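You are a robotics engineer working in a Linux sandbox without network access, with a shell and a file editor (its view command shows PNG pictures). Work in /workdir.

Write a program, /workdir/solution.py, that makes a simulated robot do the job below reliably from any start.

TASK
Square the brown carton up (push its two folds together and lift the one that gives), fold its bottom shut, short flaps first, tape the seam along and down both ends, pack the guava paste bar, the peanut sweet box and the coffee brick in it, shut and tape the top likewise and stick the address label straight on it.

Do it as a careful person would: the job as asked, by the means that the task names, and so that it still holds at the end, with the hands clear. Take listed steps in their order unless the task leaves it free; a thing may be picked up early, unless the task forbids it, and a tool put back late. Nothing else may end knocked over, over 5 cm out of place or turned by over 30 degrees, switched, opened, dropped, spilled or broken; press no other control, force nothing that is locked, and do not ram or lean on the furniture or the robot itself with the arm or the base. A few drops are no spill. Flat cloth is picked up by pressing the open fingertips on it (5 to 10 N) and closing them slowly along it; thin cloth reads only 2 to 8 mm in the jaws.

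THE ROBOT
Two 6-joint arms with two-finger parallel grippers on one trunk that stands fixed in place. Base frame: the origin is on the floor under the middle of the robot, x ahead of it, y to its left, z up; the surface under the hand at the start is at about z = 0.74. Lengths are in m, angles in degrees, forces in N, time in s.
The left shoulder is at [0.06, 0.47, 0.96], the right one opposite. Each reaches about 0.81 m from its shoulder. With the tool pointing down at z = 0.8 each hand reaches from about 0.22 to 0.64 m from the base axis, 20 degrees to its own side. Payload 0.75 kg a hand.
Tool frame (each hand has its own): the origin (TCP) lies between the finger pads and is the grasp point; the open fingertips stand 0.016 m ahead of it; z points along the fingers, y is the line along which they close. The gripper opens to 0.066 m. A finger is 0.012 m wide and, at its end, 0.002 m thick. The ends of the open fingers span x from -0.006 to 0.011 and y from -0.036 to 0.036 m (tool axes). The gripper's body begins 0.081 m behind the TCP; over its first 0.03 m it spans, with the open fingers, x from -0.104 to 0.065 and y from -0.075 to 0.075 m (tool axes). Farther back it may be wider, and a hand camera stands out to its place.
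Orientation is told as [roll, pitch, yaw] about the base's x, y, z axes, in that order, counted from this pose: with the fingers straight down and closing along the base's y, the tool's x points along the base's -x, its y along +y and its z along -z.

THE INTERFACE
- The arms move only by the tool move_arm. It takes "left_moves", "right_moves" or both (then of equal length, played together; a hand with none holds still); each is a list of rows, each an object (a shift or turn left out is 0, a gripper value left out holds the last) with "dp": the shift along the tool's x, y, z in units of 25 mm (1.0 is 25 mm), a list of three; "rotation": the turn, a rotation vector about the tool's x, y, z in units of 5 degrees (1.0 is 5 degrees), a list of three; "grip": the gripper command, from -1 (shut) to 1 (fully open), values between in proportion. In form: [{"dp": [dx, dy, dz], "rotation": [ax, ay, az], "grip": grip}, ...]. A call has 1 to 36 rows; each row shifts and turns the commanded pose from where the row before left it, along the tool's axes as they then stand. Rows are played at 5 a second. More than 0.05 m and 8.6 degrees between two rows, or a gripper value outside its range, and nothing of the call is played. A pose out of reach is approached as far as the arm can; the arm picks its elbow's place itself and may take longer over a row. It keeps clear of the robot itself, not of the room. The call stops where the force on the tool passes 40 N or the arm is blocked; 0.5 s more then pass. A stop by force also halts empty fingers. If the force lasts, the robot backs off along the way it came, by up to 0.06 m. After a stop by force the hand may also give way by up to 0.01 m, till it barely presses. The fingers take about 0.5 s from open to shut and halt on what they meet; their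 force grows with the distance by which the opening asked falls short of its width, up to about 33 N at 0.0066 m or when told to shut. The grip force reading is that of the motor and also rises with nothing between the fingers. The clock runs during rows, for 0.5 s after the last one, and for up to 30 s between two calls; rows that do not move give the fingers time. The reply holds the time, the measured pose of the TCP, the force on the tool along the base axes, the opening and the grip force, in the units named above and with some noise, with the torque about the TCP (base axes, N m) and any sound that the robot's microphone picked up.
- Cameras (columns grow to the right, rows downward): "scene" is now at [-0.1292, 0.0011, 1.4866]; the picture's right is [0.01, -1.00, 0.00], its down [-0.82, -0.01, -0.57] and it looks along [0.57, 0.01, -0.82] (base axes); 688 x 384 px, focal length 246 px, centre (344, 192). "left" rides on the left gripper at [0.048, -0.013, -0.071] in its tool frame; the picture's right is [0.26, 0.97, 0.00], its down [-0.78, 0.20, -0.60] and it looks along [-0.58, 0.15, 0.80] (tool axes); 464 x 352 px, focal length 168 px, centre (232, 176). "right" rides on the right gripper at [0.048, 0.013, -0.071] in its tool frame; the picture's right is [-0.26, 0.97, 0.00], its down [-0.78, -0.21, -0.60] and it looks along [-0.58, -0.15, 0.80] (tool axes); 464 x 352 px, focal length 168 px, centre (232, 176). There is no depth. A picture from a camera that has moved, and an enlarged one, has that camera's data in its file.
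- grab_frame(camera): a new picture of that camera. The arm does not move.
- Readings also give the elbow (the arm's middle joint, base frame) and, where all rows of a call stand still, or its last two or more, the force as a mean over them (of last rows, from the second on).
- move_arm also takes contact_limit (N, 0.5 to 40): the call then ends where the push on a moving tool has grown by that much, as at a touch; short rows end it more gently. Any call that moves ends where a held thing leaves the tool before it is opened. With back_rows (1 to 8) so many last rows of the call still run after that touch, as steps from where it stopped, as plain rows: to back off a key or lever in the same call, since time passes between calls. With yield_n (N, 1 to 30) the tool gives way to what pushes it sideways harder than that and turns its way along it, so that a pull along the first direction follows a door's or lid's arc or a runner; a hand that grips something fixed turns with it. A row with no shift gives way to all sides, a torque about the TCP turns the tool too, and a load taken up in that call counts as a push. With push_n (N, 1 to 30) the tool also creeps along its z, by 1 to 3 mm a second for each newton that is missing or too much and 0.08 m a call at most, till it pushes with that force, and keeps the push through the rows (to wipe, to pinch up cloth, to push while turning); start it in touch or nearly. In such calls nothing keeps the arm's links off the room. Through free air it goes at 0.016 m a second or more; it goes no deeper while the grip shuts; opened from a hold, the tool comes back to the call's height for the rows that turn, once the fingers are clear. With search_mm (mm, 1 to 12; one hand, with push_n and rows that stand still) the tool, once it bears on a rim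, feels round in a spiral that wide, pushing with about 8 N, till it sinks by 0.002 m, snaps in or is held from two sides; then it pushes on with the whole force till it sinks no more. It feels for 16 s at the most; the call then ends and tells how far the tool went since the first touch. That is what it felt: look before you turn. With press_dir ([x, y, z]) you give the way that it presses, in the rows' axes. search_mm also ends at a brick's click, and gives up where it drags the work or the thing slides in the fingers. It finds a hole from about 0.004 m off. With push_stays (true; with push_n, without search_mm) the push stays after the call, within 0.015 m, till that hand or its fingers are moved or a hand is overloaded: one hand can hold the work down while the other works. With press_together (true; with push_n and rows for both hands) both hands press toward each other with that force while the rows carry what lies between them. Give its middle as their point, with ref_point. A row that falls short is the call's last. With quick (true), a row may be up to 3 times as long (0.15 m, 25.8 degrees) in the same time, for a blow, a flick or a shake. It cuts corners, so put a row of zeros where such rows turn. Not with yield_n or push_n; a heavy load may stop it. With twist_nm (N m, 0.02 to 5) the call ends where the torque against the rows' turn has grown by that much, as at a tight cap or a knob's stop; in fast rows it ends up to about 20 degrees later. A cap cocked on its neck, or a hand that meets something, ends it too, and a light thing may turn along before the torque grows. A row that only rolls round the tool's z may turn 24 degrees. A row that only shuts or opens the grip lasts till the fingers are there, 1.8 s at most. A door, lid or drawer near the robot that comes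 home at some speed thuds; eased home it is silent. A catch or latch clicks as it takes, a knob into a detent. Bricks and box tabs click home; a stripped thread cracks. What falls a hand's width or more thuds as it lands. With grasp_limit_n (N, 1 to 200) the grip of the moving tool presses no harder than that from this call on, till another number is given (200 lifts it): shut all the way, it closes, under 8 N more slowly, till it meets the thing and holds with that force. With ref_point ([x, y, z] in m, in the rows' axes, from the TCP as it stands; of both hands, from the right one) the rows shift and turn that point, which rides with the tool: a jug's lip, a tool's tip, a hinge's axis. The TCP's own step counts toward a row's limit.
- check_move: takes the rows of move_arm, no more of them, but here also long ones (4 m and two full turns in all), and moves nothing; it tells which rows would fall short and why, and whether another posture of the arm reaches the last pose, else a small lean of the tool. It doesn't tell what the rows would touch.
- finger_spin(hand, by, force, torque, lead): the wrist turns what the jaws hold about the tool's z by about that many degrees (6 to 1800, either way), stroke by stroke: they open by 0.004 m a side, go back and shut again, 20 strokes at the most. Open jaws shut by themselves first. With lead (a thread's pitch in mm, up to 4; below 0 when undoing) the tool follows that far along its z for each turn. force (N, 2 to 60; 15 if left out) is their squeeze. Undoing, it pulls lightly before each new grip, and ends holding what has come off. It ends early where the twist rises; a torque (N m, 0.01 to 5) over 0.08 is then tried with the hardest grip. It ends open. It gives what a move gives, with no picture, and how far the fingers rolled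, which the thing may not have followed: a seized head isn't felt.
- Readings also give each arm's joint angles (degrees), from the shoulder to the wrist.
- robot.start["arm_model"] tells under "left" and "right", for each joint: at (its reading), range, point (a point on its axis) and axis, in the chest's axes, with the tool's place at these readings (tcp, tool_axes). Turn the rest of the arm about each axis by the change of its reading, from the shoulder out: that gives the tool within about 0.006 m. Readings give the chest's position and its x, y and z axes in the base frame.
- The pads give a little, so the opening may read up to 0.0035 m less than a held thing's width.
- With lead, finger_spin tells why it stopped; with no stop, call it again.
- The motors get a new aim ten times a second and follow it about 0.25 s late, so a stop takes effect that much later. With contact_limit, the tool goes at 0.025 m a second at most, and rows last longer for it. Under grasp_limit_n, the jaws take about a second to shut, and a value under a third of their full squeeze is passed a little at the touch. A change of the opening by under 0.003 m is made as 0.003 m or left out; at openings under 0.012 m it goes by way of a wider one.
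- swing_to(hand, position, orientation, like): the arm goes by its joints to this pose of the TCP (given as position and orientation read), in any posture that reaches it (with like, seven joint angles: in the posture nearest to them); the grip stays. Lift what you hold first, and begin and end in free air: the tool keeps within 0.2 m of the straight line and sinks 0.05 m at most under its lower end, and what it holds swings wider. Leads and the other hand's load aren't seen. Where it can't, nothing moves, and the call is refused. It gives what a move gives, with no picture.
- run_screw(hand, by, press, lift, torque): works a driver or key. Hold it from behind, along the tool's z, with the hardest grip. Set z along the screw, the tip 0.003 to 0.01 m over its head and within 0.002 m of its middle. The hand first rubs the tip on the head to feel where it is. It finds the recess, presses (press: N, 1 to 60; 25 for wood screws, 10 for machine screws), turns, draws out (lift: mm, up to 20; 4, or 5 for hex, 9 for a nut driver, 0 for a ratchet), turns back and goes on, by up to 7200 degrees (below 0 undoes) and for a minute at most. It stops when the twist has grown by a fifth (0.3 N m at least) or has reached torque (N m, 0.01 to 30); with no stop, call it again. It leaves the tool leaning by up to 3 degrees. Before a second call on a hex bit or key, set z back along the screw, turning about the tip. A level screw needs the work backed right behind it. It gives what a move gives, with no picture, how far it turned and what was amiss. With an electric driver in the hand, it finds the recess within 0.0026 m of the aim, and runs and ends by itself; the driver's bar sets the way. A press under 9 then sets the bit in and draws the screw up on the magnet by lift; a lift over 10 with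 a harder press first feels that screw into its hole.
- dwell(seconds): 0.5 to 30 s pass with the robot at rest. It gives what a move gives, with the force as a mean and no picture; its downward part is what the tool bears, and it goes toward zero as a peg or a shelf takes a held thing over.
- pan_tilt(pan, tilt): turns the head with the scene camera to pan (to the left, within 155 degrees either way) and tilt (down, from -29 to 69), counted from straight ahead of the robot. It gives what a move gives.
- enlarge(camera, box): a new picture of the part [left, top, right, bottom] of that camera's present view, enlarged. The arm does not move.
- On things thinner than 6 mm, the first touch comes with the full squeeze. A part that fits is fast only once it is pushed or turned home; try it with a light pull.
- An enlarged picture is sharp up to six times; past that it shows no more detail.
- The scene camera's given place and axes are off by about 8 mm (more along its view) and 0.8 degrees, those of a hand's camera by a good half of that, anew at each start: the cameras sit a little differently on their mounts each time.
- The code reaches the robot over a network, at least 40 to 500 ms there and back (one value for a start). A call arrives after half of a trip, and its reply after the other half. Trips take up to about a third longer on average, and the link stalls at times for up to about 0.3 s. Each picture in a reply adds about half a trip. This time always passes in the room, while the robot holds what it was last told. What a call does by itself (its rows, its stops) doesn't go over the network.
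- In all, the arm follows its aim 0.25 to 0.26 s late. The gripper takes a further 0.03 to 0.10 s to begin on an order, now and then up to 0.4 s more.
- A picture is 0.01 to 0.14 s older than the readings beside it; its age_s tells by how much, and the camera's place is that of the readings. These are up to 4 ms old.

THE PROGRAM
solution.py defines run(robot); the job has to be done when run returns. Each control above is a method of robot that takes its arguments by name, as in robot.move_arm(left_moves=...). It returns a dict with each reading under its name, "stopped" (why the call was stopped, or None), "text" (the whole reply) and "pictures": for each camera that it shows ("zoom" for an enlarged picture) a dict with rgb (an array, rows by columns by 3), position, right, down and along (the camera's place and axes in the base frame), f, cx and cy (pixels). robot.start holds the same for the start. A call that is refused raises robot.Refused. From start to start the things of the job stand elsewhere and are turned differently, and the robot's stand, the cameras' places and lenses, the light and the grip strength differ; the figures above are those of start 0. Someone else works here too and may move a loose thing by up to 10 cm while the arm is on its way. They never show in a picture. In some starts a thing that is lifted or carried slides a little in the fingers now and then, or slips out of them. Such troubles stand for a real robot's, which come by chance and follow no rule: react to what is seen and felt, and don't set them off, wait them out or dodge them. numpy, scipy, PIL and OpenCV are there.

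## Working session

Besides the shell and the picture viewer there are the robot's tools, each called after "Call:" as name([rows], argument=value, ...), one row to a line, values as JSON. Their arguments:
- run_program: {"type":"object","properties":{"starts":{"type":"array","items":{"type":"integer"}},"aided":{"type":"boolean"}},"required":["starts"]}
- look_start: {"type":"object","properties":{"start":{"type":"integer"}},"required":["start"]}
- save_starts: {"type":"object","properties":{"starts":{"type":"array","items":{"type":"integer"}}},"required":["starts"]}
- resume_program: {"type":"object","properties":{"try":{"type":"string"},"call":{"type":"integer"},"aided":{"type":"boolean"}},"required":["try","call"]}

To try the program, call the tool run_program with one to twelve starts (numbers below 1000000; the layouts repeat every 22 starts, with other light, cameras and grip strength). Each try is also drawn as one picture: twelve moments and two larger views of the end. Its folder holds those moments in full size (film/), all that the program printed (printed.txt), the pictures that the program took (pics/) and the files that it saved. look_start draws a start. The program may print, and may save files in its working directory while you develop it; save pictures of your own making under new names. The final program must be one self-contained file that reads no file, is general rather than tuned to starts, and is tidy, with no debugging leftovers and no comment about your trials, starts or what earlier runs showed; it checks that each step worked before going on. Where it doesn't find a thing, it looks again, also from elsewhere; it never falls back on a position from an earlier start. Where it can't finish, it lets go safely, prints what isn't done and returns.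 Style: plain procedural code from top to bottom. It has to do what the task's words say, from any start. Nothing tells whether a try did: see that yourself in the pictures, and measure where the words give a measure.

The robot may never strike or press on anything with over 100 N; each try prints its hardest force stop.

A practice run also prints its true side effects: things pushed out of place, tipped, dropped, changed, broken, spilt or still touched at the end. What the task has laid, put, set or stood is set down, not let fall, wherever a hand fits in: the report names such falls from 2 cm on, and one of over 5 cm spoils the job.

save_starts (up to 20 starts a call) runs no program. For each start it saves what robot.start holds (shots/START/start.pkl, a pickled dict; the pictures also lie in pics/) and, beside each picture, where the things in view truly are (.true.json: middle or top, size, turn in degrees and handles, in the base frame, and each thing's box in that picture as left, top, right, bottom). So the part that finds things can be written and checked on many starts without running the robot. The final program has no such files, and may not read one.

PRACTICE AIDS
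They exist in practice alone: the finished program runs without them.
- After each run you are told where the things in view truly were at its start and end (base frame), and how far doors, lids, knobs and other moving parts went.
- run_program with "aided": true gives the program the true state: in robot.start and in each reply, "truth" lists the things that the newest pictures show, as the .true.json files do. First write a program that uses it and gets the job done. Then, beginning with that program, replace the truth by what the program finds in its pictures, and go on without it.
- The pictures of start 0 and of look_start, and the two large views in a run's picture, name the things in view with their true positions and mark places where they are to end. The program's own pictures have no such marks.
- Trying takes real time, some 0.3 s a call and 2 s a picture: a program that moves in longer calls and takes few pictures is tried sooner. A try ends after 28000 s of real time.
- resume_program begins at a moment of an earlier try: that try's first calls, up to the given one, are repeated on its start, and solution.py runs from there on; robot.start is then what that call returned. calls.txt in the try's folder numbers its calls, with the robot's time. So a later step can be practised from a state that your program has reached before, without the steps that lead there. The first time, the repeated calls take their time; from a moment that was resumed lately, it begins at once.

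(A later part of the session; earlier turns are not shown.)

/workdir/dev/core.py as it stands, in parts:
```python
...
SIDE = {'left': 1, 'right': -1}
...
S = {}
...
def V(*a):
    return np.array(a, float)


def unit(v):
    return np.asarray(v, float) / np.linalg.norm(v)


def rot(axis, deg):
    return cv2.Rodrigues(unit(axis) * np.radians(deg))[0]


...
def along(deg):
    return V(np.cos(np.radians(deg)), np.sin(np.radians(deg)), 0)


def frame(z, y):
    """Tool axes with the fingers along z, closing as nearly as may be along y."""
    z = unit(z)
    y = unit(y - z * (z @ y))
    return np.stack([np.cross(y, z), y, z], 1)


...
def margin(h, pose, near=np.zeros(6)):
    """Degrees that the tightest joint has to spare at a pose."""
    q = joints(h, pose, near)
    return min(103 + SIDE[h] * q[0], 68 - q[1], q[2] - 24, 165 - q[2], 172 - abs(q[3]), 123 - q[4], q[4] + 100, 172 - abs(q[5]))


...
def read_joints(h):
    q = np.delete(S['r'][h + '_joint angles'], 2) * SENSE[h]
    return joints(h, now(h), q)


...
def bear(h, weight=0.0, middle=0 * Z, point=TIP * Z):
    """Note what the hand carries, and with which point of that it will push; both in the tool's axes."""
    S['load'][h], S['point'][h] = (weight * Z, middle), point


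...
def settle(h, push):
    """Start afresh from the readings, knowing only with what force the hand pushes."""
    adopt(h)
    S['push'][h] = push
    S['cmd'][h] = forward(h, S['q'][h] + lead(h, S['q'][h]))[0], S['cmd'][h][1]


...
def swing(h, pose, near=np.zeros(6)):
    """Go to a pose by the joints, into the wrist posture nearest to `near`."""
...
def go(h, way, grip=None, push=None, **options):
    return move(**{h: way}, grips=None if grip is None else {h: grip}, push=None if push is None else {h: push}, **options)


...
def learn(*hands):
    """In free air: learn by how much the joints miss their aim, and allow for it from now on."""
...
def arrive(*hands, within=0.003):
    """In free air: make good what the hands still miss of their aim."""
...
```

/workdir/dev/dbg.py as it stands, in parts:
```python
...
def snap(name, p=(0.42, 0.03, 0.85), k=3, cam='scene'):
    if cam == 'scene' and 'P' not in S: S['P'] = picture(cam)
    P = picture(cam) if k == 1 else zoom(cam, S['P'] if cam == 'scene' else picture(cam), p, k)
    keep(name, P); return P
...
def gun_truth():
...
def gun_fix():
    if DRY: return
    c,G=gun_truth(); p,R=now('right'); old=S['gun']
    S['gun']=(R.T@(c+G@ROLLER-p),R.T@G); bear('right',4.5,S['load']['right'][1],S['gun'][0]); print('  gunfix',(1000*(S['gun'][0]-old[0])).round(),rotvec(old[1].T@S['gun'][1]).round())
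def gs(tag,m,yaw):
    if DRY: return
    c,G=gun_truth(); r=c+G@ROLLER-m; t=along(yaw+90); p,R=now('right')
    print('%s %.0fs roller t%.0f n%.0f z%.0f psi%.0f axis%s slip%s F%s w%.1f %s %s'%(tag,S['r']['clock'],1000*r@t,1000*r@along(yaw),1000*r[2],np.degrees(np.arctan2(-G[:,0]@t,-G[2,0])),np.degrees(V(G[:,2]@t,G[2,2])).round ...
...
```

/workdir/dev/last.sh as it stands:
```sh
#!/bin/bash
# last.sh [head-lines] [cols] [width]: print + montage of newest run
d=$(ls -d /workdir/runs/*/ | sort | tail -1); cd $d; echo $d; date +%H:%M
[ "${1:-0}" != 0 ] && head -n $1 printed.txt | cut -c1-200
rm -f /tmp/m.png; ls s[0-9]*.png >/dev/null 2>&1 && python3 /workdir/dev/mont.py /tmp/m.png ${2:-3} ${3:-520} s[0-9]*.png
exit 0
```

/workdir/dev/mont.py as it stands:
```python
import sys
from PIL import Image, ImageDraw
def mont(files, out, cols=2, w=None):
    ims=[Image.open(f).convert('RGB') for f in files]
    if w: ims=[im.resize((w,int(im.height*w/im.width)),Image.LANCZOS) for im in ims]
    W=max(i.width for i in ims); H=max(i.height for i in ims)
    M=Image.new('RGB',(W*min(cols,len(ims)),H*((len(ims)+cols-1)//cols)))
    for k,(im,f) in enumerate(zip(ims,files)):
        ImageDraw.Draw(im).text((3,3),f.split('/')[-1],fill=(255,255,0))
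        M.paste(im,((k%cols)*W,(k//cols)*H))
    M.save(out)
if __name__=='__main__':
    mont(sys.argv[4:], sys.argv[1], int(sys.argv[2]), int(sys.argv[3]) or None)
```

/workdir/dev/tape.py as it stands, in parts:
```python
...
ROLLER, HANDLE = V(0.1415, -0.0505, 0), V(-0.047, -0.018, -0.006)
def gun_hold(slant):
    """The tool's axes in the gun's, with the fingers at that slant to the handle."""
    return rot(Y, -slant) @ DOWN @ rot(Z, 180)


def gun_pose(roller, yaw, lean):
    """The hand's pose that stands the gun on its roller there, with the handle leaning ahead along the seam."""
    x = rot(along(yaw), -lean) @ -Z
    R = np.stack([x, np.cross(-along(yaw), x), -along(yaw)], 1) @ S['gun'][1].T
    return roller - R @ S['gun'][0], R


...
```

View /tmp/m.png

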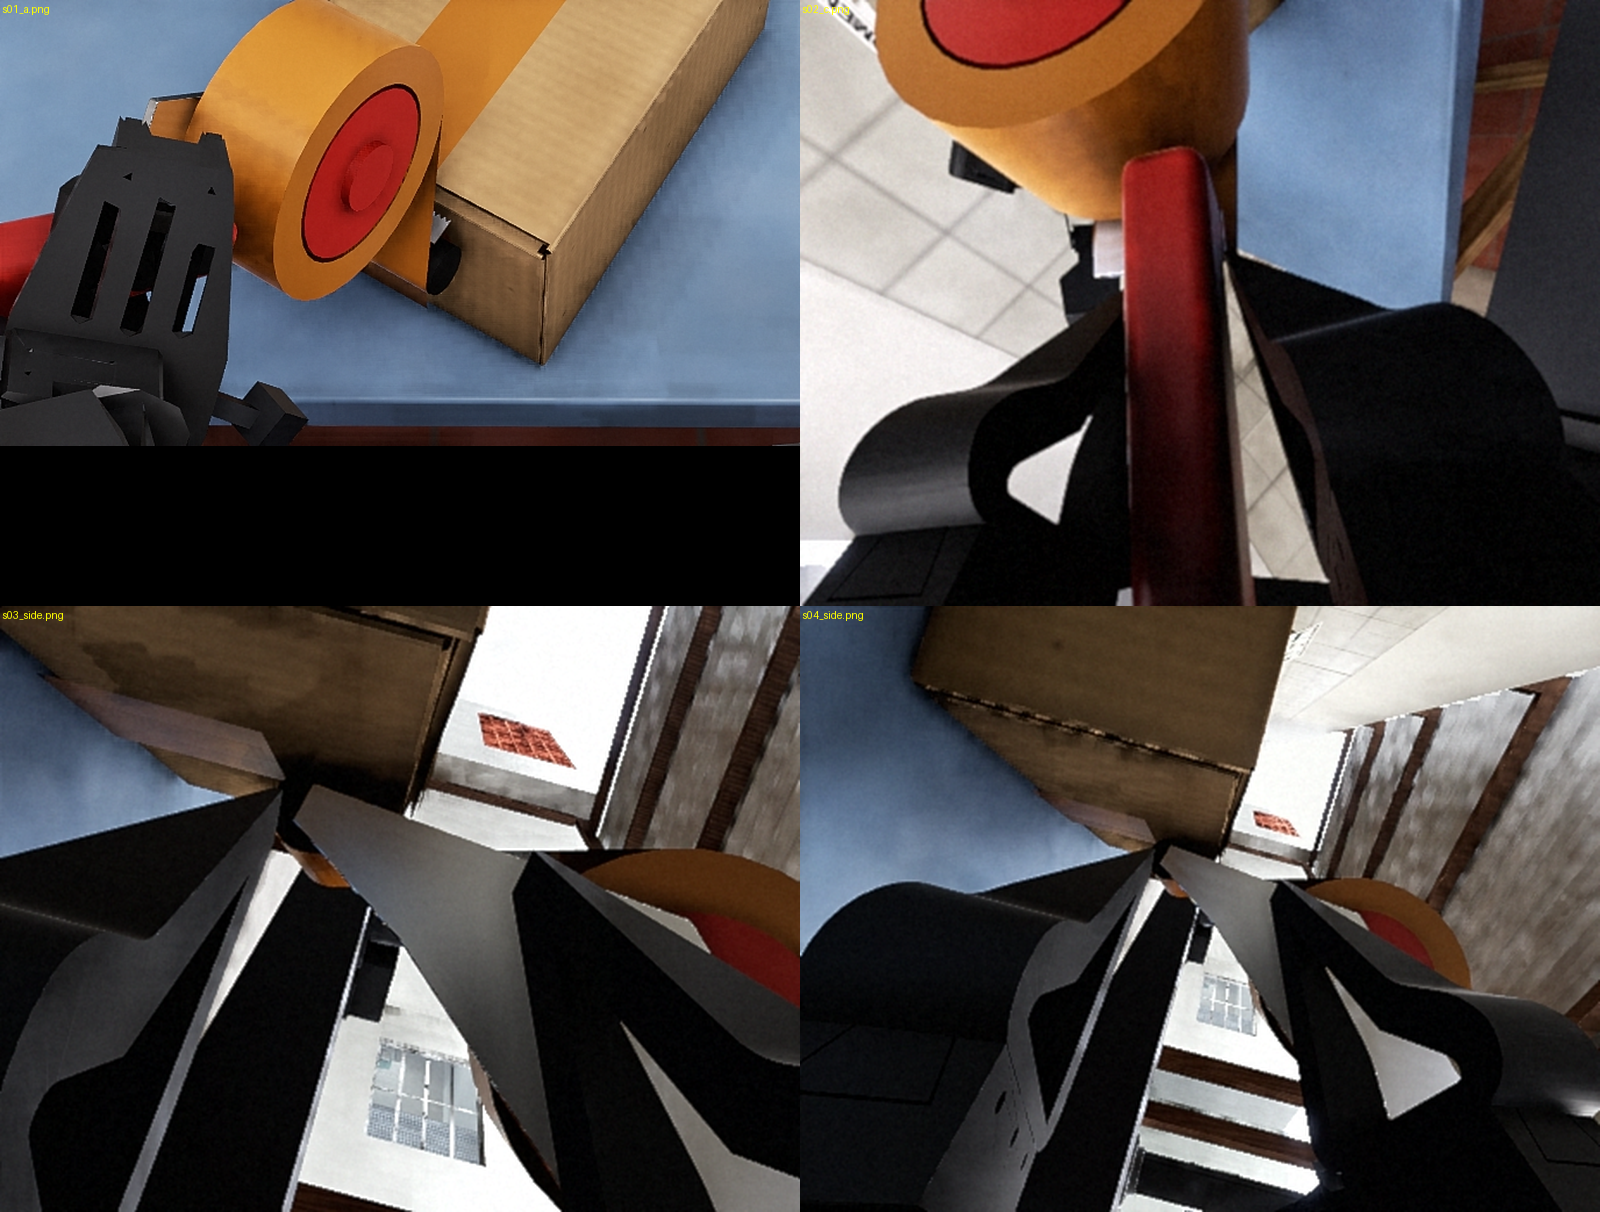

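```bash
cd /workdir/dev; cat > look.py <<'E'
def look_from(h, eye, target, az, name, near=np.zeros(6), k=1, up=0):
    """hand camera at eye looking at target (target `up` degrees above the picture's middle)"""
    z=unit(target-eye); best=None
    a=V(-0.58,0.15*SIDE[h],0.80); r=V(0.26*SIDE[h],0.97,0); a=rot(r,up)@a
    if a[0]<-0.58: a=rot(r,-2*up)@a
    for roll in range(-180,180,15):
        C=frame(z,np.cross(z,rot(z,roll)@np.cross(Z,z)))  # any frame with z
        M=frame(a,r); R=C@M.T; p=eye-R@V(0.048,-0.013*SIDE[h],-0.071)
        s=min(margin(h,(p,R),near),25)+100*min((p+R@V(0,0,0.02))[2]-0.80,0.1)
        if best is None or s>best[0]: best=(s,(p,R))
    print(name,round(best[0]),best[1][0]); swing(h,best[1],near)
    snap(name,target,k,cam=h)
E
cat > e36.py <<'E'
def main(robot):
    S['gun'] = gun_hold(47).T @ (ROLLER - HANDLE), gun_hold(47).T
    bear('right', 4.5, gun_hold(47).T @ (V(0.02, 0, 0) - HANDLE), S['gun'][0]); gun_fix()
    p=V(0.42,-0.02,0.97)
    swing('right',gun_pose(p,90,40)); learn('right'); gun_fix()
    c,G=gun_truth(); p=c+G@ROLLER
    look_from('left',p-0.15*G[:,2]+0.001*Z,p,0,'plate',k=3,up=28); print(gun_truth())
    look_from('left',p-0.2*G[:,2]-0.06*G[:,0],p-0.06*G[:,0],0,'plate',k=1.7,up=25)
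    look_from('left',p-0.1*G[:,2]+0.12*G[:,1],p,0,'back',k=3,up=28)
    snap('scene',p,6)
E
cat core.py dbg.py flap.py tape.py look.py e36.py > ../solution.py; python3 dry.py
```

```text
swing right [ 62.   0.  92. -10.  32. -38.] 41<string>:29: RuntimeWarning: invalid value encountered in divide
Traceback (most recent call last):
  File "/workdir/dev/dry.py", line 33, in <module>
    begin(Fake()); main(S['robot'])
                   ~~~~^^^^^^^^^^^^
  File "<string>", line 633, in main
  File "<string>", line 625, in look_from
ValueError: cannot convert float NaN to integer
```

Call:
resume_program(try="077_start5", call=451, aided=true)

```text
start 5: the program ran to its end; ended at 737 s after 2 calls; force stops 1, the hardest at 40 N; side effects: yd guava broken; yd carton back is still touched; yd carton left is still touched; yd gun is still touched; picture: runs/082_start5/film.png
truly, at the start (base frame, m): brown carton middle [0.386, 0.149, 0.742], turned -90.0 degrees; guava paste bar middle [0.328, 0.419, 0.759], turned 126.0 degrees; brown carton inside top [0.342, 0.149, 0.828], turned -90.0 degrees; peanut sweet box middle [0.555, 0.333, 0.759], turned -58.0 degrees; coffee brick middle [0.679, 0.294, 0.761], turned -110.0 degrees; address label middle [0.41, -0.486, 0.815], turned -89.0 degrees; brown carton left wall middle [0.386, 0.184, 0.749], turned to 2.0 degrees (shut 90.0, open 0.0); brown carton left top flap middle [0.476, 0.185, 0.749], turned to 0.0 degrees (shut 90.0, open 0.0); brown carton left bottom flap middle [0.296, 0.184, 0.749], turned to 0.0 degrees (shut 90.0, open 0.0); brown carton back bottom flap middle [0.293, -0.021, 0.752], turned to 0.0 degrees (shut 90.0, open 0.0); brown carton front top flap middle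 [0.48, 0.149, 0.742], turned to 0.0 degrees (shut 90.0, open 0.0); brown carton back wall middle [0.387, -0.021, 0.752], turned to 178.0 degrees (shut 90.0, open 0.0); brown carton front bottom flap middle [0.293, 0.148, 0.742], turned to 0.0 degrees (shut 90.0, open 0.0); brown carton back top flap middle [0.481, -0.02, 0.752], turned to 0.0 degrees (shut 90.0, open 0.0)
truly, at the end (base frame, m): brown carton middle [0.368, 0.099, 0.792], turned -32.0 degrees; guava paste bar middle [0.398, -0.009, 0.766], turned 64.0 degrees; peanut sweet box middle [0.254, 0.073, 0.766], turned 55.0 degrees; coffee brick middle [0.326, 0.039, 0.764], turned 58.0 degrees; address label middle [0.41, -0.486, 0.815], turned -89.0 degrees; red tape gun middle [0.43, -0.036, 1.021], turned -18.0 degrees; brown carton front top flap middle [0.35, 0.07, 0.869], turned to 52.4 degrees (shut 90.0, open 0.0); brown carton back top flap middle [0.295, -0.02, 0.87], turned to 52.1 degrees (shut 90.0, open 0.0); brown carton right top flap middle [0.389, -0.016, 0.841], turned to 87.5 degrees (shut 90.0, open 0.0); brown carton left top flap middle [0.255, 0.066, 0.841], turned to 87.5 degrees (shut 90.0, open 0.0); brown carton back wall middle [0.277, -0.049, 0.792], turned to 90.0 degrees (shut 90.0, open 0.0); brown carton right bottom flap middle [0.389, -0.016, 0.745], turned to 89.7 degrees (shut 90.0, open 0.0); brown carton left wall middle [0.219, 0.089, 0.792], turned to 90.0 degrees (shut 90.0, open 0.0); brown carton left bottom flap middle [0.255, 0.066, 0.745], turned to 89.7 degrees (shut 90.0, open 0.0)
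truly, parts that move: brown carton left wall turns from 90 (shut) to 0 (open) degrees: 2 at the start, 2 to 90 on the way, 90 at the end; brown carton left top flap turns from 90 (shut) to 0 (open) degrees: 0 at the start, 0 to 87.5 on the way, 87.5 at the end; brown carton left bottom flap turns from 90 (shut) to 0 (open) degrees: 0 at the start, 0 to 89.7 on the way, 89.7 at the end; brown carton back bottom flap turns from 90 (shut) to 0 (open) degrees: 0 at the start, 0 to 0 on the way, 0 at the end; brown carton front top flap turns from 90 (shut) to 0 (open) degrees: 0 at the start, 0 to 52.9 on the way, 52.4 at the end; brown carton back wall turns from 90 (shut) to 0 (open) degrees: 178 at the start, 90 to 178 on the way, 90 at the end; brown carton front bottom flap turns from 90 (shut) to 0 (open) degrees: 0 at the start, 0 to 0 on the way, 0 at the end; brown carton back top flap turns from 90 (shut) to 0 (open) degrees: 0 at the start, 0 to 52.2 on the way, 52.1 at the end
  gunfix [-3.  0.  4.] [ 1.  4. -2.]
ABORT Trouble('the right arm met something') [('main', 631), ('swing', 262)]
```

```bash
cd /workdir/dev; ./last.sh 0 2 800
```

```text
/workdir/runs/082_start5/
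05:51
```

View /tmp/m.png

```text
The path /tmp/m.png does not exist. Please provide a valid path.
```

```bash
cd /workdir/dev; sed -i "s/    p=V(0.42,-0.02,0.97)/    p=V(0.42,-0.02,0.99); go('right',gun_pose(V(0.55,-0.14,0.97),70,30))/; s/swing('right',gun_pose(p,90,40))/go('right',gun_pose(p,90,40))/" e36.py; cat core.py dbg.py flap.py tape.py look.py e36.py > ../solution.py
```

```text
(no output)
```

Call:
resume_program(try="077_start5", call=451, aided=true)

```text
start 5: the program ran to its end; ended at 750 s after 17 calls; force stops 0; side effects: yd guava broken; yd gun is still touched; picture: runs/083_start5/film.png
truly, at the start (base frame, m): brown carton middle [0.386, 0.149, 0.742], turned -90.0 degrees; guava paste bar middle [0.328, 0.419, 0.759], turned 126.0 degrees; brown carton inside top [0.342, 0.149, 0.828], turned -90.0 degrees; peanut sweet box middle [0.555, 0.333, 0.759], turned -58.0 degrees; coffee brick middle [0.679, 0.294, 0.761], turned -110.0 degrees; address label middle [0.41, -0.486, 0.815], turned -89.0 degrees; brown carton left wall middle [0.386, 0.184, 0.749], turned to 2.0 degrees (shut 90.0, open 0.0); brown carton left top flap middle [0.476, 0.185, 0.749], turned to 0.0 degrees (shut 90.0, open 0.0); brown carton left bottom flap middle [0.296, 0.184, 0.749], turned to 0.0 degrees (shut 90.0, open 0.0); brown carton back bottom flap middle [0.293, -0.021, 0.752], turned to 0.0 degrees (shut 90.0, open 0.0); brown carton front top flap middle [0.48, 0.149, 0.742], turned to 0.0 degrees (shut 90.0, open 0.0); brown carton back wall middle [0.387, -0.021, 0.752], turned to 178.0 degrees (shut 90.0, open 0.0); brown carton front bottom flap middle [0.293, 0.148, 0.742], turned to 0.0 degrees (shut 90.0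, open 0.0); brown carton back top flap middle [0.481, -0.02, 0.752], turned to 0.0 degrees (shut 90.0, open 0.0)
truly, at the end (base frame, m): brown carton middle [0.463, 0.058, 0.792], turned -32.0 degrees; guava paste bar middle [0.492, -0.048, 0.766], turned 63.0 degrees; coffee brick middle [0.419, -0.001, 0.764], turned 59.0 degrees; address label middle [0.41, -0.486, 0.815], turned -89.0 degrees; red tape gun middle [0.366, -0.02, 1.121], turned -2.0 degrees; brown carton front top flap middle [0.445, 0.029, 0.869], turned to 52.3 degrees (shut 90.0, open 0.0); brown carton back top flap middle [0.389, -0.061, 0.869], turned to 52.2 degrees (shut 90.0, open 0.0); brown carton left top flap middle [0.35, 0.025, 0.841], turned to 87.5 degrees (shut 90.0, open 0.0); brown carton right top flap middle [0.484, -0.057, 0.841], turned to 87.5 degrees (shut 90.0, open 0.0); brown carton left wall middle [0.313, 0.048, 0.792], turned to 90.0 degrees (shut 90.0, open 0.0); brown carton front bottom flap middle [0.44, 0.021, 0.742], turned to 90.0 degrees (shut 90.0, open 0.0); brown carton back wall middle [0.371, -0.09, 0.792], turned to 90.0 degrees (shut 90.0, open 0.0); brown carton right bottom flap middle [0.484, -0.057, 0.745], turned to 89.7 degrees (shut 90.0, open 0.0)
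truly, parts that move: brown carton left wall turns from 90 (shut) to 0 (open) degrees: 2 at the start, 2 to 90 on the way, 90 at the end; brown carton left top flap turns from 90 (shut) to 0 (open) degrees: 0 at the start, 0 to 87.5 on the way, 87.5 at the end; brown carton left bottom flap turns from 90 (shut) to 0 (open) degrees: 0 at the start, 0 to 0 on the way, 0 at the end; brown carton back bottom flap turns from 90 (shut) to 0 (open) degrees: 0 at the start, 0 to 0 on the way, 0 at the end; brown carton front top flap turns from 90 (shut) to 0 (open) degrees: 0 at the start, 0 to 52.3 on the way, 52.3 at the end; brown carton back wall turns from 90 (shut) to 0 (open) degrees: 178 at the start, 90 to 178 on the way, 90 at the end; brown carton front bottom flap turns from 90 (shut) to 0 (open) degrees: 0 at the start, 0 to 90 on the way, 90 at the end; brown carton back top flap turns from 90 (shut) to 0 (open) degrees: 0 at the start, 0 to 52.2 on the way, 52.2 at the end
  gunfix [-3.  0.  4.] [ 1.  4. -2.]
  gunfix [ 8.  4. -1.] [-0. -2. -0.]
plate 35 [0.4568 0.0489 0.9872]
(array([ 0.366, -0.02 ,  1.121]), array([[ 0.658 ,  0.753 ,  0.0026],
       [-0.0243,  0.0247, -0.9994],
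       [-0.7526,  0.6575,  0.0346]]))
plate 35 [0.405  0.0989 1.0449]
back 35 [0.4406 0.0559 1.0091]
```

```bash
cd /workdir/dev; ./last.sh 0 2 800
```

```text
/workdir/runs/083_start5/
05:52
```

View /tmp/m.png

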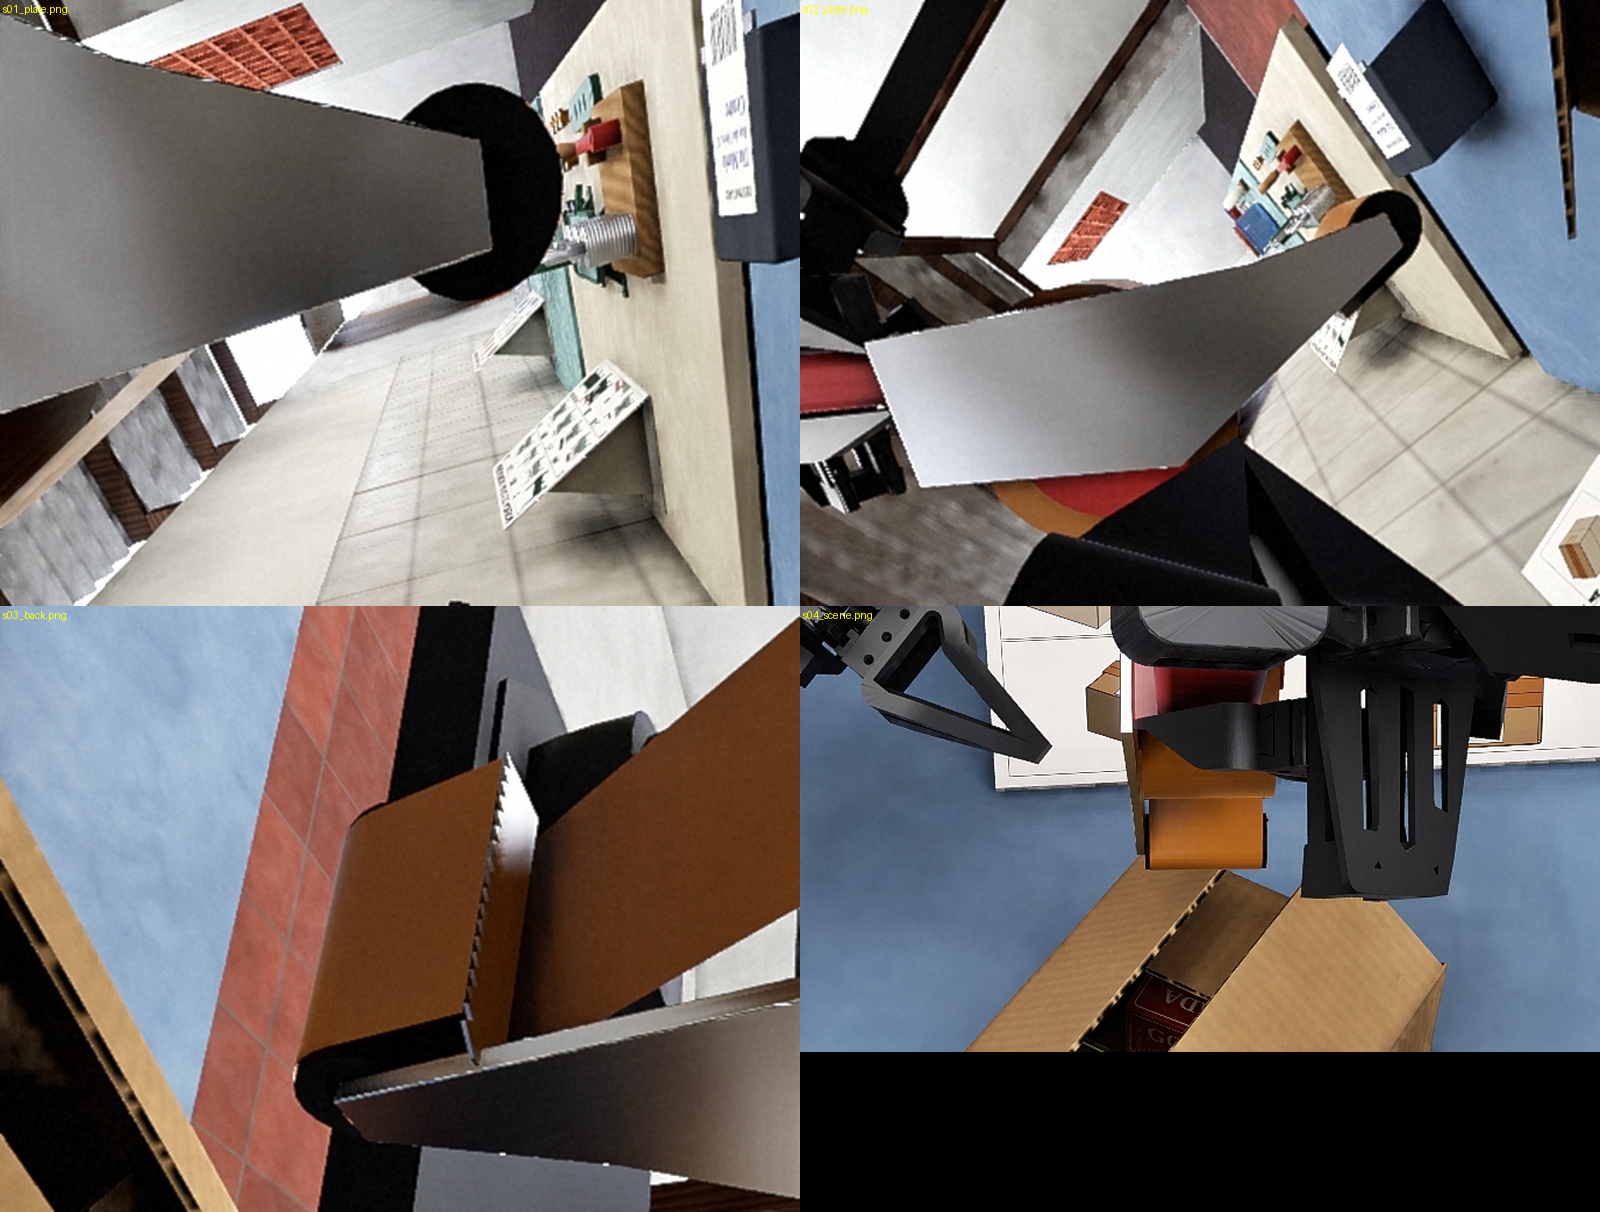

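```bash
cd /workdir/dev; cat > e37.py <<'E'
def main(robot):
    m,yaw=V(0.4171,-0.0155,0.74),58; t,n=along(yaw+90),along(yaw); rim=0.1025; end=0.1355
    S['gun'] = gun_hold(47).T @ (ROLLER - HANDLE), gun_hold(47).T
    bear('right', 4.5, gun_hold(47).T @ (V(0.02, 0, 0) - HANDLE), S['gun'][0]); gun_fix()
    settle('right',0*t)
    def at(e, z, lean, side=0):
        return gun_pose(m + e * t + side*n + (rim + 0.002 + z) * Z, yaw, lean)
    def roll(tag, way, push, speed=0.025, **options):
        go('right', [at(*w) for w in way], speed=speed, push=push, **options); gs(tag,m,yaw)
    gs('start',m,yaw)
    roll('clear',[(0.15,0.02,40,-0.006),(0.158,-0.005,52,-0.006)],0*t); arrive('right'); gun_fix()
    roll('ready',[(0.15,-0.012,52,-0.006)],0*t)
    roll('press',[(end-0.008,-0.012,52,-0.006)],-6*t,hold=2)
    for z in (-0.02,-0.03,-0.04):
        roll('down',[(end-0.008,z,52,-0.006)],-6*t)
    snap('down',m+end*t+0.08*Z,6)
    for lean in (46, 42, 38, 32):
        roll('lean%d'%lean, [(end - 0.008, -0.04, lean,-0.006)], -6 * t, turn=12)
    snap('cut',m+end*t+0.08*Z,6)
E
cat core.py dbg.py flap.py tape.py look.py e37.py > ../solution.py; awk '$2>774 && $2<785' ../runs/080_start5/calls.txt
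```

```text
481 775.0 s move_arm
482 776.9 s move_arm
483 777.0 s grab_frame
484 778.2 s move_arm
485 778.3 s grab_frame
486 783.9 s move_arm
487 784.0 s grab_frame
```

Call:
resume_program(try="080_start5", call=485, aided=true)

```text
start 5: the program ran to its end; ended at 802 s after 28 calls; force stops 1, the hardest at 40 N; side effects: yd guava broken; yd carton front top is still touched; yd gun is still touched; picture: runs/084_start5/film.png
truly, at the start (base frame, m): brown carton middle [0.386, 0.149, 0.742], turned -90.0 degrees; guava paste bar middle [0.328, 0.419, 0.759], turned 126.0 degrees; brown carton inside top [0.342, 0.149, 0.828], turned -90.0 degrees; peanut sweet box middle [0.555, 0.333, 0.759], turned -58.0 degrees; coffee brick middle [0.679, 0.294, 0.761], turned -110.0 degrees; address label middle [0.41, -0.486, 0.815], turned -89.0 degrees; brown carton left wall middle [0.386, 0.184, 0.749], turned to 2.0 degrees (shut 90.0, open 0.0); brown carton left top flap middle [0.476, 0.185, 0.749], turned to 0.0 degrees (shut 90.0, open 0.0); brown carton left bottom flap middle [0.296, 0.184, 0.749], turned to 0.0 degrees (shut 90.0, open 0.0); brown carton back bottom flap middle [0.293, -0.021, 0.752], turned to 0.0 degrees (shut 90.0, open 0.0); brown carton front top flap middle [0.48, 0.149, 0.742], turned to 0.0 degrees (shut 90.0, open 0.0); brown carton back wall middle [0.387, -0.021, 0.752], turned to 178.0 degrees (shut 90.0, open 0.0); brown carton front bottom flap middle [0.293, 0.148, 0.742], turned to 0.0 degrees (shut 90.0, open 0.0); brown carton back top flap middle [0.481, -0.02, 0.752], turned to 0.0 degrees (shut 90.0, open 0.0)
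truly, at the end (base frame, m): brown carton middle [0.473, 0.053, 0.792], turned -32.0 degrees; address label middle [0.41, -0.486, 0.815], turned -89.0 degrees; brown carton front top flap middle [0.45, 0.016, 0.843], turned to 90.3 degrees (shut 90.0, open 0.0); red tape gun middle [0.314, 0.052, 0.997], turned -31.0 degrees; brown carton back top flap middle [0.404, -0.058, 0.843], turned to 90.1 degrees (shut 90.0, open 0.0); brown carton left wall middle [0.324, 0.043, 0.792], turned to 90.0 degrees (shut 90.0, open 0.0); brown carton back wall middle [0.381, -0.095, 0.792], turned to 90.0 degrees (shut 90.0, open 0.0); leaflet middle [0.828, -0.103, 0.873], turned -85.0 degrees
truly, parts that move: brown carton left wall turns from 90 (shut) to 0 (open) degrees: 2 at the start, 2 to 90 on the way, 90 at the end; brown carton left top flap turns from 90 (shut) to 0 (open) degrees: 0 at the start, 0 to 90 on the way, 90 at the end; brown carton left bottom flap turns from 90 (shut) to 0 (open) degrees: 0 at the start, 0 to 0 on the way, 0 at the end; brown carton back bottom flap turns from 90 (shut) to 0 (open) degrees: 0 at the start, 0 to 0 on the way, 0 at the end; brown carton front top flap turns from 90 (shut) to 0 (open) degrees: 0 at the start, 0 to 90.3 on the way, 90.3 at the end; brown carton back wall turns from 90 (shut) to 0 (open) degrees: 178 at the start, 90 to 178 on the way, 90 at the end; brown carton front bottom flap turns from 90 (shut) to 0 (open) degrees: 0 at the start, 0 to 0 on the way, 0 at the end; brown carton back top flap turns from 90 (shut) to 0 (open) degrees: 0 at the start, 0 to 90.2 on the way, 90.1 at the end
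  gunfix [13.  8.  1.] [-3.  1. -3.]
start 778s roller t125 n-16 z114 psi14 axis[-1.  4.] slip[-0.  0. -0.] F[-0. -7. -6.] w21.8  br[463, 58, 792] -32.0 
clear 787s roller t138 n-7 z94 psi55 axis[0. 1.] slip[-0. -2.  0.] F[ -9. -13.  -4.] w21.8  br[463, 58, 792] -32.0 
  gunfix [10.  2.  3.] [-0. -2.  0.]
  stop: row 1 (right hand): passed its limit at 40 N 
ready 790s roller t151 n-14 z65 psi53 axis[0. 2.] slip[ 0. -0. -0.] F[-2. -2. -2.] w21.8  br[463, 58, 792] -32.0 
press 792s roller t94 n-0 z117 psi53 axis[1. 1.] slip[ 1. -1. -3.] F[ 8. 13. -5.] w22.1  br[473, 53, 792] -32.0 
down 794s roller t88 n-1 z117 psi55 axis[1. 1.] slip[ 0. -0. -1.] F[ 0. -0.  2.] w21.8  br[473, 53, 792] -32.0 
down 795s roller t85 n1 z115 psi57 axis[1. 1.] slip[ 1. -1. -1.] F[ 0. -0.  3.] w21.8  br[473, 53, 792] -32.0 HEARD rip
down 796s roller t79 n2 z117 psi59 axis[-0.  2.] slip[-0. -0.  0.] F[2. 1. 5.] w21.8  br[473, 53, 792] -32.0 
lean46 798s roller t75 n2 z117 psi54 axis[0. 1.] slip[ 1. -1.  1.] F[ 9. 12.  2.] w21.8  br[473, 53, 792] -32.0 
lean42 799s roller t74 n3 z117 psi50 axis[-1.  1.] slip[ 1. -0.  1.] F[ 8. 12.  1.] w21.8  br[473, 53, 792] -32.0 
lean38 800s roller t72 n3 z117 psi46 axis[ 0. -0.] slip[ 2. -0.  1.] F[5. 9. 0.] w21.8  br[473, 53, 792] -32.0 
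lean32 802s roller t70 n4 z117 psi41 axis[-1. -0.] slip[ 2. -0.  1.] F[ 6. 11.  1.] w21.8  br[473, 53, 792] -32.0
```

```bash
cd /workdir/dev; ./last.sh 0 2 700
```

```text
/workdir/runs/084_start5/
05:56
```

View /tmp/m.png

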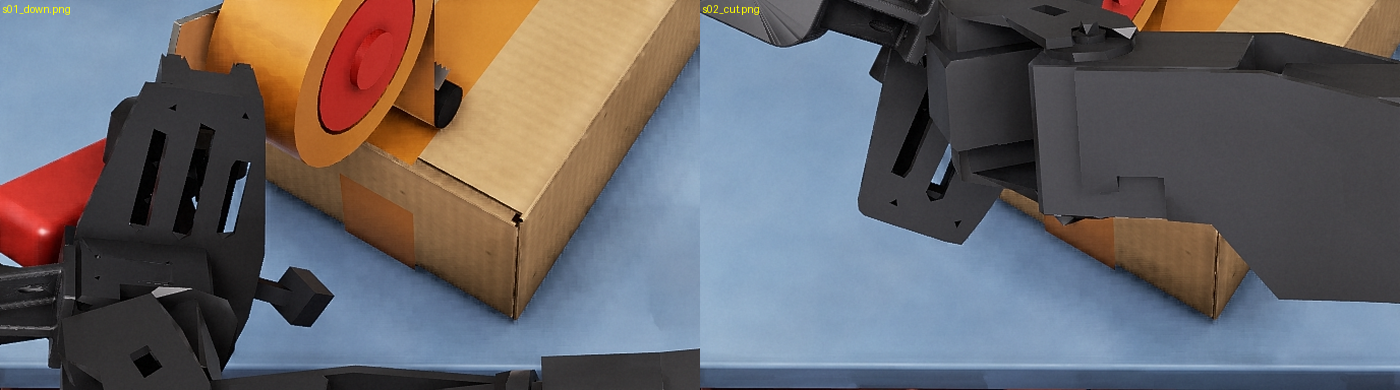

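```bash
cd /workdir/dev
cat > e37.py <<'E'
def main(robot):
    m,yaw=V(0.4171,-0.0155,0.74),58; t,n=along(yaw+90),along(yaw); rim=0.1025; end=0.1355
    S['gun'] = gun_hold(47).T @ (ROLLER - HANDLE), gun_hold(47).T
    bear('right', 4.5, gun_hold(47).T @ (V(0.02, 0, 0) - HANDLE), S['gun'][0]); gun_fix()
    settle('right',-6*t)
    def step(tag,d=0*t,lean=0,push=None):
        p,R=S['goal']['right']; r=p+R@S['gun'][0]; R2=rot(n,-lean)@R
        go('right',(r+d-R2@S['gun'][0],R2),speed=0.02,turn=10,push=push,hold=1); gs(tag,m,yaw); print('    ',read_joints('right').round())
    gs('start',m,yaw)
    step('harder',push=-9*t)
    step('down',-0.012*Z)
    step('side',0.015*n)
    step('down',-0.012*Z)
    step('lean',lean=6)
    step('up',0.02*Z)
    step('up',0.015*Z)
    step('down',-0.025*Z)
    snap('down',m+end*t+0.08*Z,6)
E
cat core.py dbg.py flap.py tape.py look.py e37.py > ../solution.py
```

```text
(no output)
```

Call:
resume_program(try="080_start5", call=489, aided=true)

```text
start 5: the program ran to its end; ended at 800 s after 20 calls; force stops 0; side effects: yd guava broken; yd carton front top is still touched; yd gun is still touched; picture: runs/085_start5/film.png
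truly, at the start (base frame, m): brown carton middle [0.386, 0.149, 0.742], turned -90.0 degrees; guava paste bar middle [0.328, 0.419, 0.759], turned 126.0 degrees; brown carton inside top [0.342, 0.149, 0.828], turned -90.0 degrees; peanut sweet box middle [0.555, 0.333, 0.759], turned -58.0 degrees; coffee brick middle [0.679, 0.294, 0.761], turned -110.0 degrees; address label middle [0.41, -0.486, 0.815], turned -89.0 degrees; brown carton left wall middle [0.386, 0.184, 0.749], turned to 2.0 degrees (shut 90.0, open 0.0); brown carton left top flap middle [0.476, 0.185, 0.749], turned to 0.0 degrees (shut 90.0, open 0.0); brown carton left bottom flap middle [0.296, 0.184, 0.749], turned to 0.0 degrees (shut 90.0, open 0.0); brown carton back bottom flap middle [0.293, -0.021, 0.752], turned to 0.0 degrees (shut 90.0, open 0.0); brown carton front top flap middle [0.48, 0.149, 0.742], turned to 0.0 degrees (shut 90.0, open 0.0); brown carton back wall middle [0.387, -0.021, 0.752], turned to 178.0 degrees (shut 90.0, open 0.0); brown carton front bottom flap middle [0.293, 0.148, 0.742], turned to 0.0 degrees (shut 90.0, open 0.0); brown carton back top flap middle [0.481, -0.02, 0.752], turned to 0.0 degrees (shut 90.0, open 0.0)
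truly, at the end (base frame, m): brown carton middle [0.477, 0.048, 0.792], turned -27.0 degrees; address label middle [0.41, -0.486, 0.815], turned -89.0 degrees; brown carton front top flap middle [0.457, 0.009, 0.843], turned to 90.3 degrees (shut 90.0, open 0.0); red tape gun middle [0.243, 0.09, 0.932], turned -55.0 degrees; brown carton left top flap middle [0.367, 0.006, 0.839], turned to 90.0 degrees (shut 90.0, open 0.0); brown carton back top flap middle [0.417, -0.069, 0.843], turned to 90.1 degrees (shut 90.0, open 0.0); brown carton left bottom flap middle [0.367, 0.006, 0.745], turned to 89.7 degrees (shut 90.0, open 0.0); brown carton left wall middle [0.329, 0.026, 0.792], turned to 89.9 degrees (shut 90.0, open 0.0); brown carton back wall middle [0.398, -0.107, 0.792], turned to 90.1 degrees (shut 90.0, open 0.0); leaflet middle [0.828, -0.103, 0.873], turned -85.0 degrees
truly, parts that move: brown carton left wall turns from 90 (shut) to 0 (open) degrees: 2 at the start, 2 to 90 on the way, 89.9 at the end; brown carton left top flap turns from 90 (shut) to 0 (open) degrees: 0 at the start, 0 to 90 on the way, 90 at the end; brown carton left bottom flap turns from 90 (shut) to 0 (open) degrees: 0 at the start, 0 to 89.7 on the way, 89.7 at the end; brown carton back bottom flap turns from 90 (shut) to 0 (open) degrees: 0 at the start, 0 to 0 on the way, 0 at the end; brown carton front top flap turns from 90 (shut) to 0 (open) degrees: 0 at the start, 0 to 90.3 on the way, 90.3 at the end; brown carton back wall turns from 90 (shut) to 0 (open) degrees: 178 at the start, 90 to 178 on the way, 90.1 at the end; brown carton front bottom flap turns from 90 (shut) to 0 (open) degrees: 0 at the start, 0 to 0 on the way, 0 at the end; brown carton back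 top flap turns from 90 (shut) to 0 (open) degrees: 0 at the start, 0 to 90.1 on the way, 90.1 at the end
  gunfix [22. 31. -1.] [-3. -2. -8.]
start 786s roller t138 n-20 z74 psi47 axis[1. 5.] slip[-0.  0. -0.] F[19. 13. -3.] w22.8  br[463, 58, 792] -32.0 
harder 788s roller t116 n-30 z91 psi50 axis[13. -0.] slip[11. -4. -4.] F[ -1. -12.  -6.] w24.8  br[477, 48, 792] -27.0 
     [ 93.  51.  47. -69.  81.  22.]
down 789s roller t117 n-33 z81 psi51 axis[13.  1.] slip[11. -6. -5.] F[ 5. -8.  0.] w25.1  br[477, 48, 792] -27.0 
     [ 94.  52.  48. -71.  80.  22.]
side 791s roller t119 n-31 z81 psi50 axis[19.  1.] slip[ 14. -10.  -6.] F[ -1. -13.  -2.] w26.1  br[477, 48, 792] -27.0 
     [ 92.  56.  40. -70.  81.  19.]
down 792s roller t118 n-35 z72 psi50 axis[19.  2.] slip[ 14. -11.  -6.] F[ 8. -2.  1.] w26.1  br[477, 48, 792] -27.0 
     [ 92.  56.  41. -71.  80.  19.]
lean 794s roller t118 n-36 z68 psi55 axis[22. -0.] slip[ 14. -13.  -6.] F[ -2. -13.  -1.] w26.4  br[477, 48, 792] -27.0 
     [ 93.  64.  32. -75.  84.  16.]
up 796s roller t119 n-35 z78 psi53 axis[22.  0.] slip[ 14. -12.  -7.] F[10.  6. -9.] w26.1  br[477, 48, 792] -27.0 
     [ 93.  64.  29. -74.  85.  14.]
up 798s roller t120 n-34 z86 psi53 axis[22.  0.] slip[ 15. -12.  -7.] F[  9.   6. -11.] w26.4  br[477, 48, 792] -27.0 
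     [ 93.  64.  26. -74.  86.  11.]
down 800s roller t117 n-41 z75 psi57 axis[22.  1.] slip[ 15. -13.  -7.] F[ 8.  1. -2.] w26.4  br[477, 48, 792] -27.0 
     [ 94.  64.  32. -74.  84.  13.]
```

```bash
cd /workdir/dev
cat > e37.py <<'E'
def main(robot):
    m,yaw=V(0.4171,-0.0155,0.74),58; t,n=along(yaw+90),along(yaw); rim=0.1025; end=0.1355
    S['gun'] = gun_hold(47).T @ (ROLLER - HANDLE), gun_hold(47).T
    bear('right', 4.5, gun_hold(47).T @ (V(0.02, 0, 0) - HANDLE), S['gun'][0]); gun_fix()
    settle('right',2*t-8*Z)
    def at(e, z, lean, side=-0.004):
        return gun_pose(m + e * t + side*n + (rim + 0.002 + z) * Z, yaw, lean)
    def roll(tag, way, push, speed=0.025, **options):
        go('right', [at(*w) for w in way], speed=speed, push=push, **options); gs(tag,m,yaw)
    gs('start',m,yaw)
    roll('end',[(0.1,0.01,15)],2*t-7*Z)
    roll('lift',[(0.1,0.028,15)],1*t+1*Z)
    roll('over',[(0.13,0.028,40)],2*t+1*Z,0.04)
    roll('round',[(0.146,0.015,52),(0.146,-0.012,52)],2*t,0.04)
    roll('press',[(end-0.004,-0.012,52)],-4*t,hold=2)
    for z in (-0.025,-0.04):
        roll('down',[(end-0.006,z,52)],-5*t)
    snap('down',m+end*t+0.08*Z,6)
    for lean in (46, 42, 38, 32):
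        roll('lean%d'%lean, [(end - 0.006, -0.04, lean)], -5 * t, turn=12)
    roll('off', [(end + 0.012, -0.04, 45), (end + 0.015, 0.0, 52), (0.13, 0.04, 55),(0,0.04,50)], 0 * t, 0.05)
    snap('cut',m+end*t+0.08*Z,6)
E
cat core.py dbg.py flap.py tape.py look.py e37.py > ../solution.py
```

```text
(no output)
```

Call:
resume_program(try="080_start5", call=481, aided=true)

```text
start 5: the program ran to its end; ended at 802 s after 29 calls; force stops 0; side effects: yd guava broken; yd carton front top is still touched; yd gun is still touched; picture: runs/086_start5/film.png
truly, at the start (base frame, m): brown carton middle [0.386, 0.149, 0.742], turned -90.0 degrees; guava paste bar middle [0.328, 0.419, 0.759], turned 126.0 degrees; brown carton inside top [0.342, 0.149, 0.828], turned -90.0 degrees; peanut sweet box middle [0.555, 0.333, 0.759], turned -58.0 degrees; coffee brick middle [0.679, 0.294, 0.761], turned -110.0 degrees; address label middle [0.41, -0.486, 0.815], turned -89.0 degrees; brown carton left wall middle [0.386, 0.184, 0.749], turned to 2.0 degrees (shut 90.0, open 0.0); brown carton left top flap middle [0.476, 0.185, 0.749], turned to 0.0 degrees (shut 90.0, open 0.0); brown carton left bottom flap middle [0.296, 0.184, 0.749], turned to 0.0 degrees (shut 90.0, open 0.0); brown carton back bottom flap middle [0.293, -0.021, 0.752], turned to 0.0 degrees (shut 90.0, open 0.0); brown carton front top flap middle [0.48, 0.149, 0.742], turned to 0.0 degrees (shut 90.0, open 0.0); brown carton back wall middle [0.387, -0.021, 0.752], turned to 178.0 degrees (shut 90.0, open 0.0); brown carton front bottom flap middle [0.293, 0.148, 0.742], turned to 0.0 degrees (shut 90.0, open 0.0); brown carton back top flap middle [0.481,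 -0.02, 0.752], turned to 0.0 degrees (shut 90.0, open 0.0)
truly, at the end (base frame, m): brown carton middle [0.463, 0.058, 0.792], turned -32.0 degrees; address label middle [0.41, -0.486, 0.815], turned -89.0 degrees; brown carton front top flap middle [0.441, 0.021, 0.843], turned to 90.3 degrees (shut 90.0, open 0.0); red tape gun middle [0.359, 0.011, 0.989], turned -36.0 degrees; brown carton back top flap middle [0.395, -0.053, 0.843], turned to 90.1 degrees (shut 90.0, open 0.0); brown carton left top flap middle [0.351, 0.025, 0.839], turned to 90.0 degrees (shut 90.0, open 0.0); brown carton left wall middle [0.314, 0.047, 0.792], turned to 90.0 degrees (shut 90.0, open 0.0); brown carton back wall middle [0.372, -0.09, 0.792], turned to 90.0 degrees (shut 90.0, open 0.0); leaflet middle [0.828, -0.103, 0.873], turned -85.0 degrees
truly, parts that move: brown carton left wall turns from 90 (shut) to 0 (open) degrees: 2 at the start, 2 to 90 on the way, 90 at the end; brown carton left top flap turns from 90 (shut) to 0 (open) degrees: 0 at the start, 0 to 90 on the way, 90 at the end; brown carton left bottom flap turns from 90 (shut) to 0 (open) degrees: 0 at the start, 0 to 0 on the way, 0 at the end; brown carton back bottom flap turns from 90 (shut) to 0 (open) degrees: 0 at the start, 0 to 0 on the way, 0 at the end; brown carton front top flap turns from 90 (shut) to 0 (open) degrees: 0 at the start, 0 to 90.3 on the way, 90.3 at the end; brown carton back wall turns from 90 (shut) to 0 (open) degrees: 178 at the start, 90 to 178 on the way, 90 at the end; brown carton front bottom flap turns from 90 (shut) to 0 (open) degrees: 0 at the start, 0 to 0 on the way, 0 at the end; brown carton back top flap turns from 90 (shut) to 0 (open) degrees: 0 at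 the start, 0 to 90.2 on the way, 90.1 at the end
  gunfix [11.  7.  1.] [-2.  1. -2.]
start 775s roller t86 n-6 z117 psi12 axis[0. 2.] slip[-0.  0. -0.] F[-3. -5.  5.] w21.8  br[463, 58, 792] -32.0 
end 777s roller t107 n-4 z117 psi13 axis[1. 0.] slip[ 1. -0.  0.] F[ 0.  7. 11.] w21.8  br[463, 58, 792] -32.0 HEARD rip
lift 778s roller t109 n-9 z126 psi13 axis[1. 1.] slip[ 1. -0. -0.] F[-1. -7. -8.] w21.8  br[463, 58, 792] -32.0 
over 782s roller t134 n-21 z111 psi39 axis[0. 4.] slip[-1. -2.  0.] F[ -7. -12.  -7.] w21.8  br[463, 58, 792] -32.0 
round 785s roller t148 n-21 z67 psi51 axis[1. 4.] slip[-1. -3.  0.] F[ 1. -0. -0.] w21.8  br[463, 58, 792] -32.0 
press 787s roller t137 n-21 z64 psi49 axis[1. 4.] slip[-0. -3. -3.] F[10.  6. -6.] w22.1  br[463, 58, 792] -32.0 
down 788s roller t136 n-22 z53 psi49 axis[-0.  5.] slip[-1. -3. -5.] F[ 3. -5. -0.] w22.8  br[463, 58, 792] -32.0 
down 789s roller t136 n-21 z41 psi49 axis[-0.  5.] slip[-1. -3. -6.] F[8. 0. 2.] w22.8  br[463, 58, 792] -32.0 
lean46 791s roller t137 n-23 z36 psi42 axis[-0.  5.] slip[-1. -3. -6.] F[15. 12. -6.] w23.1  br[463, 58, 792] -32.0 
lean42 792s roller t138 n-18 z40 psi38 axis[-1.  4.] slip[ 0. -2. -7.] F[15. 12. -5.] w23.1  br[463, 58, 792] -32.0 
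lean38 794s roller t141 n-18 z45 psi34 axis[-2.  4.] slip[-0. -2. -7.] F[14. 12. -3.] w23.1  br[463, 58, 792] -32.0 
lean32 796s roller t144 n-15 z49 psi29 axis[-2.  3.] slip[ 1. -2. -6.] F[13. 10. -1.] w23.1  br[463, 58, 792] -32.0 
off 802s roller t-7 n-18 z117 psi48 axis[0. 4.] slip[-1. -2. -3.] F[ 6. 12. -4.] w22.1  br[463, 58, 792] -32.0 HEARD snap
```

```bash
cd /workdir/dev; ./last.sh 0 2 700
```

```text
/workdir/runs/086_start5/
06:02
```

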